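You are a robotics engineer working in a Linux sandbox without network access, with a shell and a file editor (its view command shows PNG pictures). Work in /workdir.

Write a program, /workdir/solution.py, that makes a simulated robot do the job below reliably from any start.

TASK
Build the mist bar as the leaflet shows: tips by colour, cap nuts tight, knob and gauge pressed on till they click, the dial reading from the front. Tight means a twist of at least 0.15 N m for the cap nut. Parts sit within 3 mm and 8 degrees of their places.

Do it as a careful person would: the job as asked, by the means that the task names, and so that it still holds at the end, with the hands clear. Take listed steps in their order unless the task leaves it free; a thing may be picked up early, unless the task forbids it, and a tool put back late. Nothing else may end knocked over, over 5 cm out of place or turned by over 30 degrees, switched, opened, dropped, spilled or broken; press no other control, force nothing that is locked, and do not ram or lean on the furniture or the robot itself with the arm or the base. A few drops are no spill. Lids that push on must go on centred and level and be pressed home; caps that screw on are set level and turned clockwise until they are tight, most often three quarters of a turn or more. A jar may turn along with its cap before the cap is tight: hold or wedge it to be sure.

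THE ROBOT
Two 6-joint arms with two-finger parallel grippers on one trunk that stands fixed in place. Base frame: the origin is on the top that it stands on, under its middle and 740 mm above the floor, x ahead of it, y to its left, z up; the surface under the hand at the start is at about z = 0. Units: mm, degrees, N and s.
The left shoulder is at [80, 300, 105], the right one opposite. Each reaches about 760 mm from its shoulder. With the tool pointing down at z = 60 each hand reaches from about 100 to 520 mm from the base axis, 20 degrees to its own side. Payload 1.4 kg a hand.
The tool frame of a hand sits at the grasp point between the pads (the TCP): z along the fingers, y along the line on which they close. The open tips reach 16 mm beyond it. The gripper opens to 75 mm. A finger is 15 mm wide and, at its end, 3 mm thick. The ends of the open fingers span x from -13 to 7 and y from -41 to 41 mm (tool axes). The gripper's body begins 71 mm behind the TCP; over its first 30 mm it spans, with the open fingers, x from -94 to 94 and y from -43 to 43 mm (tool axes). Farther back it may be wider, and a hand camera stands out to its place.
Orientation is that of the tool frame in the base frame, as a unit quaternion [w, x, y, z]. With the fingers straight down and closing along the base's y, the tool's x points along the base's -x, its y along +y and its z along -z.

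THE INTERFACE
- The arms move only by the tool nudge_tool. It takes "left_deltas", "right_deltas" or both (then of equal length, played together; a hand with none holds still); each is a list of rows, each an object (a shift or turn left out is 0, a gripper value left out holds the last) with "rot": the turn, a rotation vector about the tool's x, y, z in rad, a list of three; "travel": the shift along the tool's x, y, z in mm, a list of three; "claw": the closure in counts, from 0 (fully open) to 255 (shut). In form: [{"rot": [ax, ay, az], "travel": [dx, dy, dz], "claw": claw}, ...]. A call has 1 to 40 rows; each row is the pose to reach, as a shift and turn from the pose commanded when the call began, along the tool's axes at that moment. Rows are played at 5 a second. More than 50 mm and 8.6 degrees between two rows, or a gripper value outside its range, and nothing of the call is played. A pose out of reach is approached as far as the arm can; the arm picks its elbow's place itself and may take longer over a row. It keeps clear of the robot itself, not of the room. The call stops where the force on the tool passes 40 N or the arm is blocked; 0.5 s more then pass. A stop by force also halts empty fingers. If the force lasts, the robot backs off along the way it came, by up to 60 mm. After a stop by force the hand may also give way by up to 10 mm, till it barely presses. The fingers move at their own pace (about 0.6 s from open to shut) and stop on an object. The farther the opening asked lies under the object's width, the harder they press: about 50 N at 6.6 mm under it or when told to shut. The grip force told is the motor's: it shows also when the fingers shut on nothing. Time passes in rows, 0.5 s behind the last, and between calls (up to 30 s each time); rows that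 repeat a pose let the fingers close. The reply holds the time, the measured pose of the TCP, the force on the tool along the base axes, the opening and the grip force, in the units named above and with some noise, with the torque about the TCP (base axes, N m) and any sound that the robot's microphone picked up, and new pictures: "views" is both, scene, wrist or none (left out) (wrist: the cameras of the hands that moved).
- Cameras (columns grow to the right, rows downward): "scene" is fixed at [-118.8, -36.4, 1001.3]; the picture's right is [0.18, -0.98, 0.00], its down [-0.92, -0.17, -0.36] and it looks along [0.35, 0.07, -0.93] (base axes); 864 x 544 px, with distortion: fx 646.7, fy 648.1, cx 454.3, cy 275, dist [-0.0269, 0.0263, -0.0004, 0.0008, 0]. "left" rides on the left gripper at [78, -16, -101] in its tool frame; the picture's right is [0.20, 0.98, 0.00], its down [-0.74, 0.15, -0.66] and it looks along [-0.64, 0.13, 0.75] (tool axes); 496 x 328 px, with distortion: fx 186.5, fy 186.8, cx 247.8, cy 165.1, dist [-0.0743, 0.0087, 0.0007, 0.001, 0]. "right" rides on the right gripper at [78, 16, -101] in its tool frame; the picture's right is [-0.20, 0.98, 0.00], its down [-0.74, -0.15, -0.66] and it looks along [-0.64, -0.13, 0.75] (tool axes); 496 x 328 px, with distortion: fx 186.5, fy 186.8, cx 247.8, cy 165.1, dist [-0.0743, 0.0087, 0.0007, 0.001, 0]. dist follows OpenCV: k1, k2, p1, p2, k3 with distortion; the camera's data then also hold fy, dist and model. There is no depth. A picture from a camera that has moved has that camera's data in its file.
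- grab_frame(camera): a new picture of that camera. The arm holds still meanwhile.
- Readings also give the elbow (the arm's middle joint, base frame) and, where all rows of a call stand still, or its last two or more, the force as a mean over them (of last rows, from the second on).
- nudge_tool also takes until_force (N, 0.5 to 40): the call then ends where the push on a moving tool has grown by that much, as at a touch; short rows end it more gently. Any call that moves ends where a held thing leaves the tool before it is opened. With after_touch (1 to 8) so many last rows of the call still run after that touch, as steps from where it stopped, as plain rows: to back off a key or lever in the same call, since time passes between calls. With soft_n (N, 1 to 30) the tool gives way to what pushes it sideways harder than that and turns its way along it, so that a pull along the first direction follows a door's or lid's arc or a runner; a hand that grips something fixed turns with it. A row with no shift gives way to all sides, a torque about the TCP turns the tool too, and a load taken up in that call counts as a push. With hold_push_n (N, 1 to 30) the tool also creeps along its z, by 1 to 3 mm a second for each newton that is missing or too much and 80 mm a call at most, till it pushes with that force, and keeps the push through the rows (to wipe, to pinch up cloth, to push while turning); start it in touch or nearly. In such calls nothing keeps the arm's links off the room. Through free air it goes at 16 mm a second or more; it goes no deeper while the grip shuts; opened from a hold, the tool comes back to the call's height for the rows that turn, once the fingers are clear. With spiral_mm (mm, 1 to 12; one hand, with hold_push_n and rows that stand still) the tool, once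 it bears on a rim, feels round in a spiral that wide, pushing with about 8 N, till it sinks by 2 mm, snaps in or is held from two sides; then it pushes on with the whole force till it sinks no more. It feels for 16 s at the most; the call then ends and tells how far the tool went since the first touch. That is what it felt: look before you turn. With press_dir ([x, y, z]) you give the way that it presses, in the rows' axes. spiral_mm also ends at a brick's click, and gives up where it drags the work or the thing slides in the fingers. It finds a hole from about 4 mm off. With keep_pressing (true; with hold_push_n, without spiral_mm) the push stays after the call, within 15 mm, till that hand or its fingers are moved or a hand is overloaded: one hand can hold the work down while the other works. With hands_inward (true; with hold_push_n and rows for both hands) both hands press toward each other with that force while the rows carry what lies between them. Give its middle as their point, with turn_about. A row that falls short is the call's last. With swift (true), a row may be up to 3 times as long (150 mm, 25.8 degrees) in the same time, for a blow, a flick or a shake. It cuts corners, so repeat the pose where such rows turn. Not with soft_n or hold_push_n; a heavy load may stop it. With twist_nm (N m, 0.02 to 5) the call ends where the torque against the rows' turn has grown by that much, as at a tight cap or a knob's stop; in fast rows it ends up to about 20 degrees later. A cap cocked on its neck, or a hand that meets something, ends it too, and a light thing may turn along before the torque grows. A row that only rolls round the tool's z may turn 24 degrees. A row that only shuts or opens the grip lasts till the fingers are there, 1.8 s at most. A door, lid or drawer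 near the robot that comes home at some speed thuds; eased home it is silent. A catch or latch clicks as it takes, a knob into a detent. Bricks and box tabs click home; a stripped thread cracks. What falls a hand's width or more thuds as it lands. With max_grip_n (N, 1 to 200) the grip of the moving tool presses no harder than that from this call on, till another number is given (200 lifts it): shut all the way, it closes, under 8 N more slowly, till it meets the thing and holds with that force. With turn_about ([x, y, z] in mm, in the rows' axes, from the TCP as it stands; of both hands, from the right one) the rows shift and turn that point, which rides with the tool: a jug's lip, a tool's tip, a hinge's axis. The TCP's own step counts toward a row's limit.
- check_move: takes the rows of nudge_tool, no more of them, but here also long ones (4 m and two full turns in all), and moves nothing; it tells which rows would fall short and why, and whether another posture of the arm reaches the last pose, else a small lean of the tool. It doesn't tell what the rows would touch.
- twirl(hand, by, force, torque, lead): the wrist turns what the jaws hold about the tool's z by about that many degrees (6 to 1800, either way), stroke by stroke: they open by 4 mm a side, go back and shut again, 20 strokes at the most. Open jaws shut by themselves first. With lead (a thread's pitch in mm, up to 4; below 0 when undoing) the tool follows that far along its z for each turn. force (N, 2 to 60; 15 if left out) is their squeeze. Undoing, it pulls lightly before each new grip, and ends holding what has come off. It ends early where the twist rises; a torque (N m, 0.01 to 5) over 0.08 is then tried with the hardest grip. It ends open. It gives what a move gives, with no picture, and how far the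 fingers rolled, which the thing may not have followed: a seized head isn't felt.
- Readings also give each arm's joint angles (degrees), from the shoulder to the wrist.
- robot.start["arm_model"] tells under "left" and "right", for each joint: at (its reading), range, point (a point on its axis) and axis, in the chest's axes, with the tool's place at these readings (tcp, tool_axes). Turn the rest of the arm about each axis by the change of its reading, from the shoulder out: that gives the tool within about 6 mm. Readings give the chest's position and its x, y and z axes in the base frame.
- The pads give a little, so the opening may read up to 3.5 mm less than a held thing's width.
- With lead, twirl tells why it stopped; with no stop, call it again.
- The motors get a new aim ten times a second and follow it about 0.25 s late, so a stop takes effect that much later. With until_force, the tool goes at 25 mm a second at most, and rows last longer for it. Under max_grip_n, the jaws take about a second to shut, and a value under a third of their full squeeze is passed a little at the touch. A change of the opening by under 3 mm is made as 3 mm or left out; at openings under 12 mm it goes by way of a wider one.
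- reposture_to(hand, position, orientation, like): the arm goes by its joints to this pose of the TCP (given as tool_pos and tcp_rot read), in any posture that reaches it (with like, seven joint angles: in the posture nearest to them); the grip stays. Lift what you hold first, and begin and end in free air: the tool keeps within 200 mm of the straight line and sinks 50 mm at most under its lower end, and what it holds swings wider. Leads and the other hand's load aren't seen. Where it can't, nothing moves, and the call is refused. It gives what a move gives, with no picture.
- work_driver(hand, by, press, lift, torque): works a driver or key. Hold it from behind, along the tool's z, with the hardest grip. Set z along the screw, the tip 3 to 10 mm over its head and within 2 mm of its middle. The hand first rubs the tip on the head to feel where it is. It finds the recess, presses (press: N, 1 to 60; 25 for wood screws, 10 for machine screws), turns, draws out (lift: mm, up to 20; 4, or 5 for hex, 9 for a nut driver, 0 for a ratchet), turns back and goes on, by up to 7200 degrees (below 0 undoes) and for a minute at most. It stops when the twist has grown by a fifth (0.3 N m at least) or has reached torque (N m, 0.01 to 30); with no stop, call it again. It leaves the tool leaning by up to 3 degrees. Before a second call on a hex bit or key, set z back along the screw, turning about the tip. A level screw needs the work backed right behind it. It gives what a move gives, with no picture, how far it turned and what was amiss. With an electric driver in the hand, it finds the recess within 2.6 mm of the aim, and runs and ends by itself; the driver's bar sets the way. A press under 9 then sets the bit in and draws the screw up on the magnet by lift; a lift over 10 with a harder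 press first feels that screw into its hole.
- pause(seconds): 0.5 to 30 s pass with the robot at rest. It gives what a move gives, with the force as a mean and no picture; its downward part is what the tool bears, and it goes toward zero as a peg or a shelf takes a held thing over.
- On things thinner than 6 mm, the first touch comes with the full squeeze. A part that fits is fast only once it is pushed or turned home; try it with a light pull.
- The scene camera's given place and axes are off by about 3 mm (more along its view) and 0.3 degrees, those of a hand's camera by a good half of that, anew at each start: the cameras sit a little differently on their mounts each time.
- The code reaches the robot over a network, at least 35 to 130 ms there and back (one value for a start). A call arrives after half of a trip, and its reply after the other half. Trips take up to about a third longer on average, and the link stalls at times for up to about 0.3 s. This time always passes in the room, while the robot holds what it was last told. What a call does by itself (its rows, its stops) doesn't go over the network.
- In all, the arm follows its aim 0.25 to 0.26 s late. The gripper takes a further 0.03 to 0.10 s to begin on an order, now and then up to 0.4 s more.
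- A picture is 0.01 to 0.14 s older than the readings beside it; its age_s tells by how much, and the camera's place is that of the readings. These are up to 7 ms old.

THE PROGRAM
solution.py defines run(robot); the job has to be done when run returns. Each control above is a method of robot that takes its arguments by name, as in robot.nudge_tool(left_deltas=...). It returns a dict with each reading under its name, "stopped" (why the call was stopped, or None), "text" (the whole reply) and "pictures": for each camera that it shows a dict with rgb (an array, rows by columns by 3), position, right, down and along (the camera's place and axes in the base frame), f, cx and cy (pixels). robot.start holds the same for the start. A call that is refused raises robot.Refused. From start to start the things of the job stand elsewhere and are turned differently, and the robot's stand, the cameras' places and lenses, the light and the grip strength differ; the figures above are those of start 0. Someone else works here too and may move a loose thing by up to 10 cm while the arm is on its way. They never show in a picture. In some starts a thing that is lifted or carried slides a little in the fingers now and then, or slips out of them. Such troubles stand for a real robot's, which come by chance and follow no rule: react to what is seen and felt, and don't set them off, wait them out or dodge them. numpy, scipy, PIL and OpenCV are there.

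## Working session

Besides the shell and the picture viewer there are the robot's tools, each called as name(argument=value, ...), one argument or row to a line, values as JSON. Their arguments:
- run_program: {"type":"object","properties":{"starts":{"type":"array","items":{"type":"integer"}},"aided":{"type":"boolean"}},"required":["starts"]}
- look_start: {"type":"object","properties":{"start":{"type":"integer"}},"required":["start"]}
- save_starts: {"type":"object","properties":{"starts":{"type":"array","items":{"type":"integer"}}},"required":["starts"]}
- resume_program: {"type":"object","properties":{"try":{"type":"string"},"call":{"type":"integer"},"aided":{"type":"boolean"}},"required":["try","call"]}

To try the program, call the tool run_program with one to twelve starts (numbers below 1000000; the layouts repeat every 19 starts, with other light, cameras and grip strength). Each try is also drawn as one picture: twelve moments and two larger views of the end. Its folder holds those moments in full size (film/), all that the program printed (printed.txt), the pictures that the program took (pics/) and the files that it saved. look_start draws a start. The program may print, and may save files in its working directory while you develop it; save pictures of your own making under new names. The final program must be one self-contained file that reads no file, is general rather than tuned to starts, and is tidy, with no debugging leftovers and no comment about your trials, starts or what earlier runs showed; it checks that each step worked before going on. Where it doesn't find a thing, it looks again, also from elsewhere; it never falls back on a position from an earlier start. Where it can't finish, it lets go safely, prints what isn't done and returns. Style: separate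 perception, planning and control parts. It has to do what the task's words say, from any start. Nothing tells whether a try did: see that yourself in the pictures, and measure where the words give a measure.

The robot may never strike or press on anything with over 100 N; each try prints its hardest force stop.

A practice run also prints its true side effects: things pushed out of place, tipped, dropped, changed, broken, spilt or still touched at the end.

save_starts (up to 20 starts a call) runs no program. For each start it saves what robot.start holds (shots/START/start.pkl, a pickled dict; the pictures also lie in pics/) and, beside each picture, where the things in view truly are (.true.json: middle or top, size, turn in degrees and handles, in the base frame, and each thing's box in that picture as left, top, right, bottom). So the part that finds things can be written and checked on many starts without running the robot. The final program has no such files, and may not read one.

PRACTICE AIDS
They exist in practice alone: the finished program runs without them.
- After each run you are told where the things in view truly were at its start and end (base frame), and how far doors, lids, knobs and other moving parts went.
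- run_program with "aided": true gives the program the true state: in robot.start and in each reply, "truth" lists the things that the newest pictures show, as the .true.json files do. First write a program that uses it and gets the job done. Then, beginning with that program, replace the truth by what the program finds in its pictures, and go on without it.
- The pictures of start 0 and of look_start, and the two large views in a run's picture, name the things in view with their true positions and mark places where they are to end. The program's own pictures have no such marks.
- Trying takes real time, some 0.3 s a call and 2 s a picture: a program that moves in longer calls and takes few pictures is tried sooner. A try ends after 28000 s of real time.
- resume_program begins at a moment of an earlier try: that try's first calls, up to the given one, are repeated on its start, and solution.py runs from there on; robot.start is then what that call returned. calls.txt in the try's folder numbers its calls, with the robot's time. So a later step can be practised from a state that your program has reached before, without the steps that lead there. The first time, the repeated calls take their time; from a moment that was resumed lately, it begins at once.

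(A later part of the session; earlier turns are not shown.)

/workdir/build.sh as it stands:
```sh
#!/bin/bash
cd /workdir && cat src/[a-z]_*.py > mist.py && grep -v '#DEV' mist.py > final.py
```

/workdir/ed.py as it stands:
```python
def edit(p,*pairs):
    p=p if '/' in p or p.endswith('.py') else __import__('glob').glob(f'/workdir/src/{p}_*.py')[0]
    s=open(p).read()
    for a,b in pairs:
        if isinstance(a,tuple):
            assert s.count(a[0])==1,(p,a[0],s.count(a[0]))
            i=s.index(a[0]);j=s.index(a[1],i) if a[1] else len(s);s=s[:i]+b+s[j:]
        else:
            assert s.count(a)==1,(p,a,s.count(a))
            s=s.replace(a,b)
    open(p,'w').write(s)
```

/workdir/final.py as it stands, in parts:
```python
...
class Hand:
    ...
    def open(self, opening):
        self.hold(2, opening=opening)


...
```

```bash
cd /workdir; python - <<'E'
from ed import edit
edit('f',("            choices.append((costs.min() - openness / 2, (arm, *tools[[0, -1], costs.argmin()])))\n","""            cost = costs.min() - openness / 2 + 12 * way[0]  # the near side is easier to see and to reach
            choices.append((cost, (arm, *tools[[0, -1], costs.argmin()])))
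"""))
E
./build.sh; cat src/d_calibration.py; cat > lint.py <<'E'
import ast,re,collections
s=open('final.py').read();t=ast.parse(s)
use=collections.Counter(re.findall(r'[A-Za-z_]\w*',re.sub(r'""".*?"""|#[^\n]*','',s,flags=re.S)))
print('once:',[n for n,c in use.items() if c==1 and re.search(r'(def |class |^|self\.|import |, )'+n+r'\b( =|\(self|\(|:|,.*=)',s,re.M) and n not in dir(__import__('numpy'))+dir(__builtins__)])
for i,l in enumerate(s.split('\n'),1):
    if len(l)>120: print(i,len(l),l.strip()[:70])
for f in ast.walk(t):
    if isinstance(f,ast.FunctionDef):
        st={n.id for n in ast.walk(f) if isinstance(n,ast.Name) and isinstance(n.ctx,ast.Store)}|{a.arg for a in f.args.args}
        ld={n.id for n in ast.walk(f) if isinstance(n,ast.Name) and isinstance(n.ctx,ast.Load)}
        if st-ld-{'_','self'}: print('unused',f.name,st-ld-{'_'})
print(len(s.split('\n')),'lines')
E
python lint.py
```

```text
# =============================================================================
# Perception: finding the bar and calibrating the arms
# =============================================================================

@dataclass(eq=False)
class Fixture:
    """Something on the table that is not to be moved."""
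    blocks: list   # solids, each with its pose in the fixture's frame
    pose: np.ndarray
    layout: BoardLayout = None

    def solids(self):
        return [(solid, self.pose @ frame) for solid, frame in self.blocks]


@dataclass(eq=False)
class Mark:
    """A point of a thing (or, with no thing, of the tool) and where a picture shows it."""
    thing: object
    point: np.ndarray
    picture: Picture
    pixel: np.ndarray
    precision: np.ndarray


def adjust(marks, rounds=4):
    """Fits the arms' errors, each picture's joint play and the things' places to the marks."""
    pictures = list(dict.fromkeys(mark.picture for mark in marks))
    arms = list(dict.fromkeys(picture.arm for picture in pictures))
    things = list(dict.fromkeys(mark.thing for mark in marks if mark.thing))
    spreads = [Arm.ERROR_SPREAD] * len(arms) + [Arm.PLAY] * len(pictures) + [np.array([30, 30, 0.2])] * len(things)
    ends = np.cumsum([len(spread) for spread in spreads])
    slots = {owner: np.arange(end - len(spread), end)
             for owner, spread, end in zip(arms + pictures + things, spreads, ends)}
    for _ in range(rounds):
        normal = np.diag(np.concatenate(spreads) ** -2.0)
        pull = -normal @ np.concatenate([arm.errors for arm in arms] + [picture.play for picture in pictures]
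                                        + [np.zeros(3 * len(things))])
        for arm in arms:
            own = [picture for picture in pictures if picture.arm is arm]
            for picture, variants in zip(own, varied_poses(arm, own)):
                for mark in (mark for mark in marks if mark.picture is picture):
                    miss, slopes = mark_slopes(mark, *variants)
                    weight = mark.precision / (1 + miss @ mark.precision @ miss / 9)
                    used = np.concatenate([slots[owner] for owner in (arm, picture, mark.thing) if owner])
                    normal[np.ix_(used, used)] += slopes.T @ weight @ slopes
                    pull[used] += slopes.T @ weight @ miss
        step = np.linalg.solve(normal, pull)
        for arm in arms:
            arm.errors = arm.errors + step[slots[arm]]
        for picture in pictures:
            picture.play = picture.play + step[slots[picture]]
        for thing in things:
            x, y, yaw = step[slots[thing]]
            thing.pose = moved(thing.pose, np.array([x, y, 0, 0, 0, yaw]))


NUDGE = 1e-4  # the step of numerical derivatives


def varied_poses(arm, pictures):
    """For each picture, the tool's and the mount's poses: as they are, then with each unknown nudged."""
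    joints = np.array([picture.joints + picture.play for picture in pictures])
    errors = arm.errors + NUDGE * np.eye(len(arm.errors) + 1, len(arm.errors), -1)
    tools = [arm.tool(joints, each) for each in errors] + [arm.tool(joints + each) for each in NUDGE * np.eye(6)]
    mounts = np.array([arm.mount(each) for each in errors] + [arm.mount()] * 6)
    return [(each, mounts) for each in np.stack(tools, 1)]


def mark_slopes(mark, tools, mounts):
    """How far a mark lies from its predicted pixel, and how that pixel moves with each unknown."""
    cameras, points = mounts, np.tile(mark.point, (len(mounts), 1))
    if mark.thing:
        place = apply(mark.thing.pose, mark.point)
        nudges = NUDGE * np.array([X_AXIS, Y_AXIS, np.cross(Z_AXIS, place - mark.thing.pose[:3, 3])])
        cameras = np.concatenate([tools @ mounts, [tools[0] @ mounts[0]] * 3])
        points = place + np.vstack([0 * points, nudges])
    pixels = mark.picture.lens.pixels(np.einsum("ni,nij->nj", points - cameras[:, :3, 3], cameras[:, :3, :3]))
    return mark.pixel - pixels[0], (pixels[1:] - pixels[0]).T / NUDGE


def finger_marks(picture):
    """The fingertips, which tell how the camera sits on its mount."""
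    marks = []
    for side, (tip, _) in FINGERS.items():
        frame = pose(side * picture.opening / 2 * Y_AXIS)
        other = [(piece, picture.tool @ inverse(frame)) for piece in FINGERS[-side]]
        seen = sight(picture, tip, picture.tool @ frame, other, 8)
        if seen and seen.edge_score > 0.25:
            marks.append(Mark(None, apply(frame, tip.middle), picture, seen.pixel, seen.precision))
    return marks


def stripes_in(picture):
    """Coloured patches of about the size of those on the bar, as (colour, middle, direction)."""
    stripes = []
    for colour in TIP_COLOURS:
        mask = credit_for(colour)[picture.colours] > 0.5
        labels, _ = ndimage.label(mask)
        for number, area in enumerate(ndimage.find_objects(labels), 1):
            rows, columns = np.nonzero(labels[area] == number)
            rays = picture.lens.rays[rows + area[0].start, columns + area[1].start] @ picture.camera[:3, :3].T
            if len(rows) < 25 or rays[:, 2].max() > -0.3:
                continue
            points = picture.eye + rays * (BAR_TOP - picture.eye[2]) / rays[:, 2:]
            variances, directions = np.linalg.eigh(np.cov(points[:, :2].T))
            width, length = np.sqrt(12 * variances.clip(0))
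            if 25 < length < 58 and 5 < width < 0.55 * length:
                stripes.append((colour, points.mean(0), directions[:, 1]))
    return stripes


def patch_row_in(picture):
    """The bar's three patches from left to right as (colour, middle), if the picture shows them all."""
    for row in itertools.combinations(stripes_in(picture), 3):
        row = sorted(row, key=lambda stripe: -stripe[1][1])
        left, middle, right = (stripe[1] for stripe in row)
        if (len({stripe[0] for stripe in row}) == 3 and abs(norm(left - right) - 120) < 22
                and norm((left + right) / 2 - middle) < 9
                and all(abs(stripe[2] @ unit(left - right)[:2]) > 0.9 for stripe in row)):
            return [stripe[:2] for stripe in row]
    return None


def find_bar(pictures):
    """The bar, the colours of its patches and rough marks for them; None if no picture shows the patches."""
    rows = {picture: row for picture in pictures if (row := patch_row_in(picture))}
    if not rows:
        return None
    orders = [tuple(colour for colour, _ in row) for row in rows.values()]
    colours = max(orders, key=orders.count)
    rows = {picture: row for (picture, row), order in zip(rows.items(), orders) if order == colours}
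    places = np.median([[middle for _, middle in row] for row in rows.values()], 0)
    heading = flat_pose(*places[1, :2], heading_of(places[0] - places[2]) - np.pi / 2)
    blocks = [(block, pose()) for block in BAR_BLOCKS] + list(zip(PORT_SHAPES, map(pose, PORT_PLACES)))
    bar = Fixture(blocks, heading @ pose(-PATCH_PLACES[1] * (1, 1, 0)))
    marks = [Mark(bar, place, picture, picture.pixels(middle), np.eye(2) / 1.5 ** 2)
             for picture, row in rows.items() for place, (_, middle) in zip(PATCH_PLACES, row)]
    return bar, colours, marks


def port_marks(picture, bar, reach):
    """The bar's empty ports, as far as the picture shows them."""
    marks = []
    for shape, place in zip(PORT_SHAPES, PORT_PLACES):
        others = picture.gripper() + [(solid, frame) for solid, frame in bar.solids() if solid is not shape]
        seen = sight(picture, shape, bar.pose @ pose(place), others, reach)
        if seen and seen.share > 0.5 and seen.edge_score > 0.25 and seen.colour_score > 0.4:
            marks.append(Mark(bar, place + shape.middle, picture, seen.pixel, seen.precision))
    return marks
once: ['at_height', 'run']
192 127 """The ways in which it rests firmly on a level surface, or stands on 
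334 121 PORT_SHAPES = [Turned(foot, (*shoulder, "brass"), (bore, 0, "brass"), 
352 121 BoardLayout([(x, 28, STRIP_TOP) for x in (-55, 0, 55)], [(cylinder(3, 
703 122 weights = mine - 0.8 * (ndimage.binary_dilation(mine, iterations=4) & 
1213 123 seen = sight(picture, peg.kind.shape, shifted(peg.pose, shift), self.s
1241 123 tall = self.robot_solids + [solid for fixture in (self.bar, self.leafl
1268 123 if part.score > max([FAIR_SCORE] + [other.score for other in rivals]) 
1275 123 views = [(view, located(part, [view], solids, 3).pose) for view in nea
1379 127 rotation = turn_onto(frame[:3, 2], axis) @ frame[:3, :3] if part.keyed
1385 122 return apply(self.frame, list(itertools.product(*[(-shape.radius, shap
1462 121 return np.vstack([points for points, _ in pieces]), np.concatenate([[r
1494 121 reached = (norm(miss[..., :3, 3], axis=-1) < 0.5) & (np.abs(miss[..., 
1497 121 room = np.minimum(flat_distance(links, (0, 0)) - 100, flat_distance(li
1649 126 merit = np.where((bare > 12) & (room > 20), room - 0.4 * awkward - 0.0
1681 122 costs = [[min(self.best_way(part, goal, 0)[0], 2 * DETOUR_COST) for pa
1700 123 gaps = {other: min(flat_distance(place, other.middle) or np.inf for pl
1706 123 """The arm and the tool's poses before and after a nudge that moves a 
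1717 124 tools = np.array([shifted(fingers, behind + shift * way) for shift in 
2013 128 if self.scene.on_table(tool[:3, 3], 50) and room_around(hand.arm, reac
2025 124 pictures += self.views(hand, tools[:1], 75) + self.views(hand, tools[1
2178 126 cost, tool = min((self.worker.planner.release(self.move.part, self.han
2358 123 """Turns the cap nut clockwise with a fresh grip. Tells whether it met
2480 lines
```

```bash
cd /workdir; ls; cat build.sh; ./build.sh; python lint.py; wc -l src/* final.py
```

```text
__pycache__
bak
build.sh
cal0.py
crop.py
dev0.py
dev_drop.py
dev_drop2.py
dev_resume.py
dev_solution.py
devkit.py
e1.py
ed.py
final.py
kin0.py
lab.py
lastpics.py
lint.py
mist.py
mont.py
pics
pv.py
rep.py
rm.py
runs
shots
solution.py
src
start0
sw.py
t.py
t1.py
t10.py
t11.py
t12.py
t13.py
t14.py
t15.py
t16.py
t17.py
t18.py
t2.py
t3.py
t4.py
t5.py
t6.py
t7.py
t8.py
t9.py
tmp
tn.py
tr.sh
u1.py
u10.py
u11.py
u2.py
u3.py
u4.py
u5.py
u6.py
u7.py
u8.py
u9.py
v1.py
v2.py
v3.py
v4.py
v5.py
vis0.py
w1.py
w2.py
w3.py
w4.py
w5.py
w6.py
x1.py
x2.py
x3.py
x4.py
x5.py
x6.py
x7.py
x8.py
y1.py
y2.py
y3.py
y4.py
z1.py
z2.py
z3.py
z4.py
z5.py
z6.py
z7.py
z8.py
z9.py
za.py
zb.py
zc.py
zd.py
ze.py
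zf.py
zg.py
zh.py
zi.py
zj.py
zk.py
zl.py
zm.py
zn.py
zo.py
zp.py
zq.py
zr.py
zs.py
zt.py
zu.py
zv.py
zw.py
zx.py
zy.py
zz.py
#!/bin/bash
cd /workdir && cat src/[a-z]_*.py > mist.py && grep -v '#DEV' mist.py > final.py
once: ['at_height', 'run']
192 127 """The ways in which it rests firmly on a level surface, or stands on 
334 121 PORT_SHAPES = [Turned(foot, (*shoulder, "brass"), (bore, 0, "brass"), 
352 121 BoardLayout([(x, 28, STRIP_TOP) for x in (-55, 0, 55)], [(cylinder(3, 
703 122 weights = mine - 0.8 * (ndimage.binary_dilation(mine, iterations=4) & 
1213 123 seen = sight(picture, peg.kind.shape, shifted(peg.pose, shift), self.s
1241 123 tall = self.robot_solids + [solid for fixture in (self.bar, self.leafl
1268 123 if part.score > max([FAIR_SCORE] + [other.score for other in rivals]) 
1275 123 views = [(view, located(part, [view], solids, 3).pose) for view in nea
1379 127 rotation = turn_onto(frame[:3, 2], axis) @ frame[:3, :3] if part.keyed
1385 122 return apply(self.frame, list(itertools.product(*[(-shape.radius, shap
1462 121 return np.vstack([points for points, _ in pieces]), np.concatenate([[r
1494 121 reached = (norm(miss[..., :3, 3], axis=-1) < 0.5) & (np.abs(miss[..., 
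1497 121 room = np.minimum(flat_distance(links, (0, 0)) - 100, flat_distance(li
1649 126 merit = np.where((bare > 12) & (room > 20), room - 0.4 * awkward - 0.0
1681 122 costs = [[min(self.best_way(part, goal, 0)[0], 2 * DETOUR_COST) for pa
1700 123 gaps = {other: min(flat_distance(place, other.middle) or np.inf for pl
1706 123 """The arm and the tool's poses before and after a nudge that moves a 
1717 124 tools = np.array([shifted(fingers, behind + shift * way) for shift in 
2013 128 if self.scene.on_table(tool[:3, 3], 50) and room_around(hand.arm, reac
2025 124 pictures += self.views(hand, tools[:1], 75) + self.views(hand, tools[1
2178 126 cost, tool = min((self.worker.planner.release(self.move.part, self.han
2358 123 """Turns the cap nut clockwise with a fresh grip. Tells whether it met
2480 lines
   266 src/a_geometry.py
   227 src/b_models.py
   294 src/c_pictures.py
   152 src/d_calibration.py
   498 src/e_things.py
   341 src/f_planning.py
   184 src/g_control.py
   105 src/h_skills.py
   366 src/i_handling.py
    80 src/j_job.py
  2479 final.py
  4992 total
```

```bash
cd /workdir; sed -n 1,620p final.py
```

```text
"""Builds the mist bar with a two-armed robot.

The joint readings are some degrees off, so the program first calibrates both
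arms against the bar and then steers each grasp and insertion by the hand cameras.

Parts of this file: geometry, models, perception, planning, control, the job.
Lengths are in mm, angles in radians, and poses are 4 x 4 matrices.
"""
import contextlib
import itertools
from dataclasses import dataclass, field
from functools import cached_property, lru_cache
from operator import itemgetter

import cv2
import numpy as np
from scipy import ndimage
from scipy.optimize import linear_sum_assignment
from scipy.spatial import ConvexHull
from scipy.spatial.transform import Rotation

# =============================================================================
# Geometry
# =============================================================================

X_AXIS, Y_AXIS, Z_AXIS = np.eye(3)
rad, deg, norm = np.radians, np.degrees, np.linalg.norm
SPINS = rad(np.arange(0, 360, 15))
HEADINGS = np.c_[np.cos(SPINS), np.sin(SPINS), 0 * SPINS]


def unit(v):
    return v / np.maximum(norm(v, axis=-1, keepdims=True), 1e-12)


def wrap(angle):
    return (angle + np.pi) % (2 * np.pi) - np.pi


def turn(vector):
    """Rotation matrix of a rotation vector."""
    return cv2.Rodrigues(np.asarray(vector, float))[0]


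def turn_vector(matrix):
    return Rotation.from_matrix(matrix).as_rotvec()


def turn_onto(a, b):
    """The smallest rotation that takes the unit vector a to the unit vector b."""
    axis = np.cross(a, b)
    if norm(axis) < 1e-9:
        return np.eye(3) if a @ b > 0 else turn(np.pi * unit(np.cross(a, np.roll(a, 1) + 0.1)))
    return turn(unit(axis) * angle_between(a, b))


def angle_between(a, b):
    return np.arctan2(norm(np.cross(a, b)), a @ b)


def heading_of(v):
    return np.arctan2(v[..., 1], v[..., 0])


def squared_up(rows):
    """The rotation whose axes are nearest to three rounded unit vectors."""
    return Rotation.from_matrix(np.array(rows, float).T).as_matrix()


def pose(position=(0, 0, 0), rotation=None):
    result = np.eye(4)
    result[:3, 3] = position
    if rotation is not None:
        result[:3, :3] = rotation
    return result


def flat_pose(x, y, yaw, z=0.0):
    return pose((x, y, z), turn(yaw * Z_AXIS))


def inverse(frame):
    return pose(-frame[:3, 3] @ frame[:3, :3], frame[:3, :3].T)


def apply(frame, points):
    return np.asarray(points, float) @ frame[:3, :3].T + frame[:3, 3]


def shifted(frames, shift):
    result = np.array(frames)
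    result[..., :3, 3] += shift
    return result


def raised(frames, height):
    return shifted(frames, height * Z_AXIS)


def moved(frame, step):
    """The frame shifted by step[:3] and turned about its own origin by step[3:]."""
    return pose(frame[:3, 3] + step[:3], turn(step[3:]) @ frame[:3, :3])


def step_between(start, end):
    """The step for which moved(start, step) is end."""
    return np.r_[end[:3, 3] - start[:3, 3], turn_vector(end[:3, :3] @ start[:3, :3].T)]


def flat_distance(a, b):
    return norm(np.asarray(a)[..., :2] - np.asarray(b)[..., :2], axis=-1)


def square_grid(reach, gap):
    """Points in a square round the origin, by row and column."""
    steps = np.arange(-reach, reach + gap / 2, gap)
    return np.stack(np.meshgrid(steps, steps, indexing="ij"), -1)


def points_along(start, end, gap):
    """Points about `gap` apart between two ends, and their common direction."""
    count = max(1, int(round(norm(end - start) / gap)))
    share = (np.arange(count)[:, None] + 0.5) / count
    return start + share * (end - start), np.tile(unit(end - start), (count, 1))


def jacobian(function, x, delta=1e-4):
    value = function(x)
    return value, np.stack([(function(x + e) - value) / delta for e in delta * np.eye(len(x))], -1)


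class Turned:
    """A solid of revolution about z.

    Each row of the profile is a radius, a height and the material of the band
    that leads there from the row before.
    """

    def __init__(self, *rows):
        self.profile = np.array([row[:2] for row in rows], float)
        self.materials = [row[2] for row in rows[1:]]
        self.radius = self.profile[:, 0].max()
        self.bottom, self.top = self.profile[:, 1].min(), self.profile[:, 1].max()
        self.foot_radius = self.profile[self.profile[:, 1] < self.bottom + 0.1, 0].max()
        self.middle = np.array([0, 0, (self.bottom + self.top) / 2])
        self.bound = np.hypot(self.radius, (self.top - self.bottom) / 2)
        radii, heights = np.linspace(self.profile[:-1], self.profile[1:], 20).T
        self.weight_height = np.average(heights, weights=radii ** 2 * np.diff(self.profile[:, 1])[:, None])
        (r0, z0), (r1, z1) = self.profile[:-1].T, self.profile[1:].T
        z1 = np.where(z1 == z0, z0 + 0.01, z1)  # a flat ring counts as a very flat cone
        self.slope = (r1 - r0) / (z1 - z0)
        self.start = r0, z0
        self.span = np.minimum(z0, z1), np.maximum(z0, z1)

    def cast(self, eye, rays):
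        """Distance along each unit ray to the surface (inf for a miss), and the band hit."""
        level = self.start[0] + self.slope * (eye[2] - self.start[1])
        rise = self.slope * rays[:, 2:]
        a = (rays[:, :2] ** 2).sum(1, keepdims=True) - rise ** 2
        b = (rays[:, :2] @ eye[:2])[:, None] - level * rise
        with np.errstate(invalid="ignore", divide="ignore"):
            root = np.sqrt(b * b - a * (eye[:2] @ eye[:2] - level ** 2))
            distance = np.stack([-b - root, -b + root]) / a
            height = eye[2] + distance * rays[:, 2:]
            hit = (distance > 0) & (height >= self.span[0]) & (height <= self.span[1])
        distance = np.where(hit, distance, np.inf).min(0)
        return distance.min(1), distance.argmin(1)

    def edges(self, eye, gap):
        """Points and directions along the rims, and along the silhouette as seen from `eye`."""
        pieces = []
        for r, z in np.unique(self.profile[self.profile[:, 0] > 1], axis=0):
            angle = np.linspace(0, 2 * np.pi, max(8, int(2 * np.pi * r / gap)), endpoint=False)
            ring = np.c_[np.cos(angle), np.sin(angle), 0 * angle]
            pieces.append((r * ring + z * Z_AXIS, np.cross(Z_AXIS, ring)))
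        aside = max(norm(eye[:2]), 1e-6)
        for (r0, z0), (r1, z1) in zip(self.profile, self.profile[1:]):
            lean = (r0 + (r1 - r0) * (eye[2] - z0) / (z1 - z0)) / aside if z1 - z0 > 1.5 else 1
            if abs(lean) < 0.95:
                for angle in heading_of(eye) + np.arccos(lean) * np.array([-1, 1]):
                    out = np.array([np.cos(angle), np.sin(angle), 0])
                    pieces.append(points_along(r0 * out + z0 * Z_AXIS, r1 * out + z1 * Z_AXIS,
                                               gap * norm(eye) / aside))
        return tuple(map(np.vstack, zip(*pieces)))

    def rims_of(self, material):
        """The radius and height of both rims of each band of a material."""
        bands = np.flatnonzero(np.array(self.materials) == material)
        return self.profile[np.r_[bands, bands + 1]]

    def rests(self):
        """The ways in which it rests firmly on a level surface, or stands on its foot: each a lean and its middle's height."""
        section = np.vstack([self.profile, self.profile * (-1, 1)]) - (0, self.weight_height)
        hull = ConvexHull(section)
        for ends, (out, up, offset) in zip(section[hull.simplices], hull.equations):
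            reach = ends @ (-up, out)
            if up < -0.999 or out > -1e-6 and min(-reach.min(), reach.max()) > 0.25 * -offset:
                yield abs(np.arctan2(out, -up)), up * (self.weight_height - self.middle[2]) - offset

    def distance(self, points):
        """Signed distance from the enclosing cylinder."""
        beside = norm(points[..., :2], axis=-1) - self.radius
        beyond = np.abs(points[..., 2] - self.middle[2]) - (self.top - self.bottom) / 2
        return np.maximum(beside, beyond)


class Convex:
    """The convex hull of some corners."""

    def __init__(self, corners):
        self.corners = np.array(corners, float)
        self.hull = ConvexHull(self.corners)
        self.planes = np.unique(self.hull.equations.round(6), axis=0)
        self.middle = self.corners.mean(0)
        self.bound = norm(self.corners - self.middle, axis=1).max()

    def cast(self, eye, rays):
        slope = rays @ self.planes[:, :3].T
        with np.errstate(invalid="ignore", divide="ignore"):
            distance = -(self.planes[:, :3] @ eye + self.planes[:, 3]) / slope
        enter = np.where(slope < 0, distance, -np.inf).max(1)
        leave = np.where(slope >= 0, distance, np.inf).min(1)
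        return np.where((enter < leave) & (enter > 0), enter, np.inf), np.zeros(len(rays), int)

    def edges(self, eye, gap):
        """Points and directions along the silhouette as seen from `eye`."""
        facing = self.hull.equations[:, :3] @ eye + self.hull.equations[:, 3] > 0
        faces, sides = np.nonzero(facing[:, None] & ~facing[self.hull.neighbors])
        pieces = [points_along(*self.corners[np.delete(self.hull.simplices[face], side)], gap)
                  for face, side in zip(faces, sides)]
        return tuple(map(np.vstack, zip(*pieces)))

    def distance(self, points):
        """Signed distance from the nearest face's plane."""
        return (points @ self.planes[:, :3].T + self.planes[:, 3]).max(-1)

    def surface(self, gap):
        """Points that cover the surface, at most about `gap` apart."""
        points = [self.corners[self.hull.vertices]]
        for triangle in self.corners[self.hull.simplices]:
            count = int(np.ceil(norm(triangle - np.roll(triangle, 1, 0), axis=1).max() / gap))
            weights = [(i, j, count - i - j) for i in range(count + 1) for j in range(count + 1 - i)]
            points.append(np.array(weights) @ triangle / count)
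        points = np.vstack(points)
        _, kept = np.unique((points / gap).round(), axis=0, return_index=True)
        return np.vstack([self.corners[self.hull.vertices], points[kept]])


def box(xs, ys, zs):
    return Convex(list(itertools.product(xs, ys, zs)))


def cylinder(radius, height):
    return Turned((0, 0), (radius, 0, None), (radius, height, None), (0, height, None))


def clearances(points, solids, most=30.0):
    """The distance of each point from some solids, each given with its pose; `most` if it is farther."""
    flat = points.reshape(-1, 3)
    least, low, high = np.full(len(flat), most), flat.min(0), flat.max(0)
    for solid, frame in solids:
        middle, reach = apply(frame, solid.middle), solid.bound + most
        if norm(middle - middle.clip(low, high)) < reach:
            near = np.flatnonzero(((flat - middle) ** 2).sum(1) < reach ** 2)
            least[near] = np.minimum(least[near], solid.distance(apply(inverse(frame), flat[near])))
    return least.reshape(points.shape[:-1])


# =============================================================================
# Models of the parts, the fixtures and the robot
# =============================================================================

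@dataclass(frozen=True)
class Grip:
    """How the fingers take a part."""
    height: float   # of the place where the pads take it, from its foot
    depth: float    # how far the fingertips reach beyond that place
    width: float
    force: float
    setback: float = 0.0  # by how much that place lies toward the broad side of the pads


@dataclass(frozen=True)
class Fit:
    """The heights of a part's foot on its way onto the bar."""
    entry: float    # where it stands on a rim if it is off centre
    release: float  # where the hand lets go
    seat: float


@dataclass(frozen=True, eq=False)
class Kind:
    """A kind of part. Its frame has z along its axis, from its foot up."""
    name: str
    count: int
    colours: tuple  # the materials by which it is found
    grip: Grip
    fit: Fit
    shape: Turned
    flange: Turned = None  # what stands out beyond the grip, and is in the way of the fingers
    socket: float = None   # the radius of the hole in its foot, where little else tells foot from top


TIP_COLOURS = ("red", "yellow", "blue")
TIPS = {colour: Kind(colour + " tip", 1, (colour,), Grip(11.5, 4.5, 11.5, 25), Fit(62, 57, 57), Turned(
    (0, 12), (3.6, 12, colour), (3.6, 0, colour), (8.4, 0, colour), (8.4, 2.5, colour), (5.6, 2.5, colour),
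    (5.6, 14, colour), (3.7, 17.8, colour), (0, 17.8, colour)), cylinder(8.4, 2.5)) for colour in TIP_COLOURS}
STRAINER = Kind("strainer", 3, ("green",), Grip(24.5, 6, 17, 25), Fit(48, 33, 26), Turned(
    (0, 0), (4.3, 0, "steel"), (5.8, 1.6, "steel"), (5.8, 21.2, "steel"), (8.3, 21.2, "green"), (8.3, 26.6, "green"),
    (3.4, 26.6, "green"), (3.3, 34.8, "green"), (0, 34.8, "green")))
SEAL = Kind("seal", 3, ("black",), Grip(2, 2.4, 17, 14), Fit(62, 54, 53), Turned(
    (3.7, 0), (8.5, 0, "black"), (8.5, 3.7, "black"), (3.7, 3.7, "black"), (3.7, 0, "black")))
LOOSE_SEAL_FORCE = 2.5  # N; off its peg, a seal goes oval in a harder grip
NUT = Kind("cap nut", 3, ("black",), Grip(18, 6, 32, 30, 2), Fit(48, 41, 37.5), Turned(
    (11.5, 0), (15.8, 0, "black"), (15.8, 23.5, "black"), (14.6, 25, "black"), (6, 25, "black"), (6, 22, "black"),
    (11.5, 22, "black"), (11.5, 0, "black")), socket=11.5)
SPOOL = Kind("spool", 1, ("brass",), Grip(21, 5.5, 14, 30), Fit(48, 35, 22), Turned(
    (0, 0.5), (6.7, 0.5, "brass"), (6.9, 5.7, "brass"), (6.9, 7.7, "black"), (6.9, 17.8, "brass"), (6.9, 19.8, "black"),
    (6.9, 26, "brass"), (3, 26, "brass"), (3, 38, "brass"), (0, 38, "brass")))
KNOB = Kind("knob", 1, ("orange",), Grip(11, 6, 34, 45), Fit(60, 48, 48), Turned(
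    (0, 0), (16.5, 0, "orange"), (16.5, 15.5, "orange"), (15, 18, "orange"), (0, 18, "orange")), socket=4)
GAUGE = Kind("gauge", 1, ("white", "brass"), Grip(30, 9, 40, 45), Fit(48, 34, 34), Turned(
    (0, 0), (3.7, 0, "brass"), (4.8, 2, "brass"), (4.8, 14, "brass"), (8.5, 14, "brass"), (8.5, 21, "brass"),
    (20, 22, "steel"), (19.8, 37.5, "steel"), (0, 37.5, "white")))
# Points on the dial's needle and on the word under it. The top of the dial is at the gauge's x.
DIAL_MARKS = np.vstack([np.linspace((1, 0), (-8.7, 10.1), 15), np.linspace((-10.5, -4), (-10.5, 4), 5)])
KINDS = (GAUGE, KNOB, NUT, STRAINER, *TIPS.values(), SPOOL, SEAL)
FASTENED = NUT, KNOB, GAUGE  # the others drop into place

# The bar's frame lies on the table under its middle, with x away from the robot.
BAR_TOP, PORT_TOP = 33.0, 47.0
VALVE_PORT, NOZZLE_PORTS, GAUGE_PORT = 0, (1, 2, 3), 4
PORT_PLACES = np.array([(7, y, PORT_TOP) for y in (125, 60, 0, -60, -125)])
PORT_SHAPES = [Turned(foot, (*shoulder, "brass"), (bore, 0, "brass"), (bore, -30, "brass")) for foot, shoulder, bore in (
    ((12.3, -14), (12.3, -0.2), 7.7), *[((11, -12.3), (10.2, 1.5), 6.5)] * 3, ((12.3, -14), (12.3, 0), 5.8))]
PATCH_PLACES = np.array([(-18.5, y, BAR_TOP) for y in (60, 0, -60)])
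BAR_BLOCKS = [box((-25, 25), (-160, 160), (0, BAR_TOP)), box((16, 62), (82, 102), (0, 46)),
              box((16, 62), (-102, -82), (0, 46)), box((-9, 9), (160, 195), (0, 25))]


@dataclass(frozen=True)
class BoardLayout:
    """What a board carries. Its x runs along its length, and its raised strip lies at positive y."""
    holes: list   # the open ones in the strip
    pegs: list    # each a solid with its pose
    seats: list   # each a kind and where its foot is when the board holds it


BOARD_SIZE, STRIP_TOP = (170, 100), 14
BOARD_BLOCKS = [(box((-85, 85), (-50, 50), (0, 4)), pose()), (box((-85, 85), (6, 50), (0, STRIP_TOP)), pose())]
BOARD_LAYOUTS = [
    BoardLayout([(x, 28, STRIP_TOP) for x in (-55, 0, 55)], [(cylinder(3, 17), pose((x, -26, 0))) for x in (-55, 0, 55)],
                [(SEAL, (x, -26, 12)) for x in (-55, 0, 55)]),
    BoardLayout([(-45, 28, STRIP_TOP)], [(cylinder(3, 12), pose((x, -32, 0))) for x in (-55, 0, 55)],
                [(GAUGE, (40, 28, 4))])]

# The leaflet leans back from its lower edge, which runs along its frame's y.
LEAFLET_WIDTH = 420
LEAFLET_BLOCK = Convex([(x, y, z) for y in (-LEAFLET_WIDTH / 2, LEAFLET_WIDTH / 2)
                        for x, z in ((0, 0), (195, 0), (130, 265), (195, 265))])

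TABLE_HALF_WIDTH = 600  # the bar is in the table's middle
MAST, ARM_BASE = cylinder(52, 1000), (cylinder(56, 160), box((-37, 37), (-101, 101), (0, 4)))

# The gripper, in the tool's frame. A finger's pad lies in the plane y = 0.
FINGER_REACH = 16.0
FINGER_END = [(7, 0, FINGER_REACH), (-8, 0, FINGER_REACH)]  # what touches first; the tips look a little smaller
FINGERTIP = [(6.6, 0, 14.8), (-4.8, 0, 15), (6.6, 2.7, 14.8), (-4.8, 2.7, 15),
             (6.6, 0, -12), (-27, 0, -12), (6.8, 7.3, -12), (-12, 7.3, -12)]
FINGER_SHANK = FINGERTIP[4:] + [(7, 0, -62), (-76, 0, -62), (7, 28, -62), (-76, 14, -62)]
FINGERS = {side: [Convex(np.array(corners) * (1, side, 1)) for corners in (FINGERTIP, FINGER_SHANK)]
           for side in (-1, 1)}
GRIPPER_BLOCKS = [box((-94, 8), (-45, 45), (-145, -69)), box((-100, 12), (-55, 55), (-260, -145))]
CAMERA_BLOCK = box((-16, 16), (-16, 16), (-26, 4))  # in the camera's frame


def gripper_solids(opening):
    """The gripper's solids, each with its pose in the tool's frame."""
    fingers = [(piece, pose(side * opening / 2 * Y_AXIS)) for side in FINGERS for piece in FINGERS[side]]
    return fingers + [(block, pose()) for block in GRIPPER_BLOCKS]


class Arm:
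    """The joints of one arm, and how its true pose differs from what its motors read.

    `errors` holds the offset of each joint, the TCP's remaining shift in the
    start posture, the shift and turn of the camera on its mount, and how much
    more than usual the big joints and the wrist sag under the arm's weight.
    """

    OFFSETS, SHIFT, MOUNT, SOFTNESS = slice(0, 6), slice(6, 9), slice(9, 15), slice(15, 17)
    ERROR_SPREAD = np.r_[rad([0.5, 0.4, 0.4, 3.5, 2.5, 2.0]), [2.5] * 3, [1.7] * 3, [rad(0.17)] * 3, 0.3, 0.3]
    PLAY = rad([0.09, 0.04, 0.04, 0.1, 0.1, 0.07])      # what no calibration takes out
    LINK_MASSES = np.array([0, 1.5, 1.0, 0.5, 0.4, 0.9])  # kg
    GIVE = rad([0, 0.05, 0.06, 0.47, 0.75, 0])           # per N m, unseen by the motors
    STIFFNESS = np.array([80, 80, 80, 10, 10, 10])       # N m per radian between a motor and its aim

    def __init__(self, model, chest, mount):
        real = [i for i, axis in enumerate(model["axis"]) if norm(axis) > 0.5]
        self.real = real
        self.home = rad(model["at"])[real]
        self.limits = rad(model["range"])[real].T
        self.points = apply(chest, model["point"])[real]
        self.axes = unit(np.array(model["axis"])[real] @ chest[:3, :3].T)
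        self.home_tool = chest @ pose(model["tcp"], squared_up(model["tool_axes"]))
        self.twists = np.zeros((6, 4, 4))
        self.twists[:, :3, :3] = np.cross(np.eye(3), self.axes[:, None])
        self.twists[:, :3, 3] = np.cross(self.points, self.axes)
        self.base = self.points[0] * (1, 1, 0)
        self.nominal_mount = mount
        self.errors = np.zeros(len(self.ERROR_SPREAD))

    def chain(self, joints):
        """The tool's pose as read, and a point and the direction of each joint's axis."""
        angle = (joints - self.home)[..., None, None]
        steps = np.eye(4) + np.sin(angle) * self.twists + (1 - np.cos(angle)) * (self.twists @ self.twists)
        frames = np.stack(list(itertools.accumulate(np.moveaxis(steps, -3, 0), np.matmul)), -3)
        points = (frames[..., :3, :3] @ self.points[..., None])[..., 0] + frames[..., :3, 3]
        return frames[..., -1, :, :] @ self.home_tool, points, (frames[..., :3, :3] @ self.axes[..., None])[..., 0]

    def read_tool(self, joints):
        return self.chain(joints)[0]

    def true_joints(self, joints, errors):
        tool, points, axes = self.chain(joints)
        hand = points[..., 5:, :] + 40 * tool[..., None, :3, 2]
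        centres = np.concatenate([(points[..., :-1, :] + points[..., 1:, :]) / 2, hand], -2)
        moments = np.cumsum((self.LINK_MASSES[:, None] * centres)[..., ::-1, :], -2)[..., ::-1, :]
        levers = moments - np.cumsum(self.LINK_MASSES[::-1])[::-1, None] * points
        torques = (np.cross(levers, -9.81e-3 * Z_AXIS) * axes).sum(-1)
        return joints + errors[self.OFFSETS] + torques * self.GIVE * (1 + np.repeat(errors[self.SOFTNESS], 3))

    def drift(self, errors):
        """The shift that leaves the TCP's reading about right in the start posture."""
        return errors[self.SHIFT] + (self.home_tool - self.read_tool(self.true_joints(self.home, errors)))[:3, 3]

    def tool(self, joints, errors=None):
        """The tool's true pose at these joint readings."""
        errors = self.errors if errors is None else errors
        return shifted(self.read_tool(self.true_joints(joints, errors)), self.drift(errors))

    def mount(self, errors=None):
        """The camera's true pose in the tool's frame."""
        return moved(self.nominal_mount, (self.errors if errors is None else errors)[self.MOUNT])

    def lead_for(self, joints, force, twist=0.0):
        """How far the joints' aim must lead them for the TCP to exert a force (N) and an upward twist (N m)."""
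        tool, points, axes = self.chain(self.true_joints(joints, self.errors))
        return (np.cross(axes, tool[:3, 3] - points) @ force / 1000 + twist * axes[:, 2]) / self.STIFFNESS

    def usable_limits(self):
        """Readings between which both the controller and the true joints allow a joint to go."""
        offsets = self.errors[self.OFFSETS]
        return self.limits[0] - np.minimum(offsets, 0), self.limits[1] - np.maximum(offsets, 0)

    def posture_for(self, targets):
        """Rough joints for tool poses that point more or less down."""
        azimuth = heading_of(targets[..., :3, 3] - self.base)
        joints = np.broadcast_to(self.home, azimuth.shape + (6,)).copy()
        joints[..., 0] += self.axes[0, 2] * wrap(azimuth - heading_of(self.points[3] - self.base))
        facing = heading_of(np.cross(targets[..., :3, 1], Z_AXIS))
        joints[..., 5] = wrap(facing - azimuth).clip(*self.limits[:, 5])
        return joints

    def solve_read(self, targets, joints, limits, rounds=14):
        """Joints within the limits whose readings come nearest to the targets; position counts most."""
        joints = np.array(joints)
        for _ in range(rounds):
            tool, points, axes = self.chain(joints)
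            miss = np.concatenate([(targets - tool)[..., :3, 3], 15 * np.cross(
                tool[..., :3, :3], targets[..., :3, :3], axis=-2).sum(-1)], -1)
            if np.abs(miss).max() < 1e-3:
                break
            moves = np.concatenate([np.cross(axes, tool[..., None, :3, 3] - points), 30 * axes], -1)
            for _ in range(2):
                normal = moves @ np.swapaxes(moves, -1, -2) + np.eye(6)
                step = np.linalg.solve(normal, moves @ miss[..., None])[..., 0]
                pinned = ((joints <= limits[0]) & (step < 0)) | ((joints >= limits[1]) & (step > 0))
                if not pinned.any():
                    break
                moves = moves * ~pinned[..., None]
            step /= np.maximum(1, np.abs(step).max(-1, keepdims=True) / 0.4)
            joints = (joints + step).clip(*limits)
        return joints

    def solve(self, targets, joints=None):
        """Joint readings at which the tool truly comes nearest to the targets."""
        joints = self.posture_for(targets) if joints is None else joints
        targets, (low, high) = shifted(targets, -self.drift(self.errors)), self.usable_limits()
        for rounds in (14, 3):
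            error = self.true_joints(joints, self.errors) - joints
            joints = self.solve_read(targets, joints + error, (low + error, high + error), rounds) - error
        return joints


# =============================================================================
# Perception: pictures, colours and outlines
# =============================================================================

# Colours as log(red / green), log(blue / green) and log brightness, each relative to the table's.
PALETTE = [
    ("table", 0.0, 0.0, 0.0), ("table", 0.0, 0.0, -0.5),
    ("grey", 0.31, 0.21, 0.39), ("grey", 0.31, 0.21, 0.15), ("white", 0.34, 0.15, 0.7),
    ("black", 0.32, 0.19, -0.5), ("black", 0.25, 0.14, -1.2), ("steel", 0.17, 0.09, -0.15),
    ("green", -0.4, -0.36, -0.25), ("orange", 0.9, -0.62, 0.0), ("orange", 0.9, -0.62, -0.7),
    ("red", 1.25, 0.1, -0.35), ("blue", -0.1, 0.75, -0.25), ("yellow", 0.48, -1.15, 0.1),
    ("brass", 0.52, -0.62, -0.1), ("brass", 0.45, -0.7, -0.9), ("brass", 0.15, -0.8, -0.7)]
COLOURS = list(dict.fromkeys(entry[0] for entry in PALETTE))
BRIGHTNESS_WEIGHT = 0.4
# How much a pixel of another colour still speaks for a material.
LOOK_ALIKES = {"yellow": {"brass": 0.7}, "brass": {"yellow": 0.8, "black": 0.3, "steel": 0.2, "orange": 0.4},
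               "steel": {"grey": 0.8, "black": 0.6, "white": 0.5, "table": 0.3}, "white": {"grey": 0.3, "steel": 0.2},
               "black": {"steel": 0.3}, "orange": {"brass": 0.4}}


@lru_cache(maxsize=None)
def credit_for(material):
    """For each colour, how well it fits a material, from 0 to 1."""
    return np.array([1.0 if colour == material else LOOK_ALIKES.get(material, {}).get(colour, 0.0)
                     for colour in COLOURS], "f4")


class Lens:
    """Maps between points in a camera's frame and its pixels."""

    def __init__(self, data):
        self.focal = np.array([data["f"], data["fy"]])
        self.centre = np.array([data["cx"], data["cy"]])
        self.distortion = np.array(data["dist"], float)
        self.height, self.width = data["rgb"].shape[:2]
        matrix = np.array([[data["f"], 0, data["cx"]], [0, data["fy"], data["cy"]], [0, 0, 1]])
        grid = np.mgrid[:self.height, :self.width][::-1].reshape(2, -1).T.astype(float)
        plane = cv2.undistortPoints(grid[:, None], matrix, self.distortion)[:, 0]
        self.rays = unit(np.c_[plane, np.ones(len(plane))]).reshape(self.height, self.width, 3)

    def pixels(self, points):
        depth = np.maximum(points[..., 2], 1e-3)
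        x, y = points[..., 0] / depth, points[..., 1] / depth
        k1, k2, p1, p2, k3 = self.distortion
        square = np.minimum(x * x + y * y, 6.0)
        gain = 1 + square * (k1 + square * (k2 + square * k3))
        bent = np.stack([x * gain + 2 * p1 * x * y + p2 * (square + 2 * x * x),
                         y * gain + 2 * p2 * x * y + p1 * (square + 2 * y * y)], -1)
        return bent.clip(-9, 9) * self.focal + self.centre

    def ray(self, pixel):
        return unit(np.array([ndimage.map_coordinates(self.rays[..., i], np.c_[pixel[::-1]], order=1, mode="nearest")[0]
                              for i in range(3)]))

    def shows(self, pixels, margin=0):
        return ((pixels >= margin) & (pixels <= np.array([self.width, self.height]) - 1 - margin)).all(-1)


class Picture:
    """A hand camera's picture. Its pose follows the arm's newest calibration."""

    def __init__(self, rgb, lens, arm, joints, opening):
        self.rgb, self.lens, self.arm, self.joints, self.opening = rgb, lens, arm, joints, opening
        self.play, self.placed_by = np.zeros(6), None

    @property
    def camera(self):
        if self.placed_by is not self.arm.errors:
            self.placed_by, self.place = self.arm.errors, self.arm.tool(self.joints + self.play) @ self.arm.mount()
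        return self.place

    @property
    def tool(self):
        return self.camera @ inverse(self.arm.mount())

    @property
    def eye(self):
        return self.camera[:3, 3]

    def pixels(self, points):
        return self.lens.pixels((np.asarray(points, float) - self.eye) @ self.camera[:3, :3])

    def ray(self, pixel):
        return self.camera[:3, :3] @ self.lens.ray(pixel)

    def at_height(self, pixel, height):
        """The point at that height which the pixel shows."""
        ray = self.ray(pixel)
        return self.eye + ray * (height - self.eye[2]) / min(ray[2], -0.05)

    def mm_per_pixel(self, point):
        return norm(point - self.eye) / self.lens.focal[0]

    def gripper(self):
        tool = self.tool
        return [(solid, tool @ frame) for solid, frame in gripper_solids(self.opening)]

    @cached_property
    def table_colour(self):
        sample = self.rgb[::3, ::3].reshape(-1, 3).astype("f4")
        greenish = (sample[:, 1] > 1.15 * sample[:, 0]) & (sample[:, 1] > 1.03 * sample[:, 2]) & (sample[:, 1] > 40)
        rough = np.median(sample[greenish], 0) if greenish.sum() > 50 else np.array([80, 112, 92], "f4")
        return rough.astype("f4")

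    @cached_property
    def colours(self):
        """The index in COLOURS of each pixel."""
        logs = np.log((cv2.GaussianBlur(self.rgb.astype("f4"), (0, 0), 0.6) + 4) / (self.table_colour + 4))
        features = logs @ np.array([[1, -1, 0], [0, -1, 1], [BRIGHTNESS_WEIGHT / 3] * 3], "f4").T
        samples = np.array([entry[1:] for entry in PALETTE], "f4") * (1, 1, BRIGHTNESS_WEIGHT)
        nearest = (features @ samples.T - (samples ** 2).sum(1) / 2).argmax(-1)
        return np.array([COLOURS.index(entry[0]) for entry in PALETTE], "u1")[nearest]


@lru_cache(maxsize=12)
def smoothed(picture):
    """The picture at a standard brightness, and the products of its gradients."""
    image = cv2.GaussianBlur(picture.rgb.astype("f4"), (0, 0), 0.6) * (110 / picture.table_colour[1])
    across, down = cv2.Sobel(image, cv2.CV_32F, 1, 0) / 8, cv2.Sobel(image, cv2.CV_32F, 0, 1) / 8
    return image, np.dstack([(across * across).sum(2), (across * down).sum(2), (down * down).sum(2)])


def nearest_hit(eye, rays, solids):
    """Distance along each ray to the first of some solids, each given with its pose."""
    nearest = np.full(len(rays), np.inf)
```

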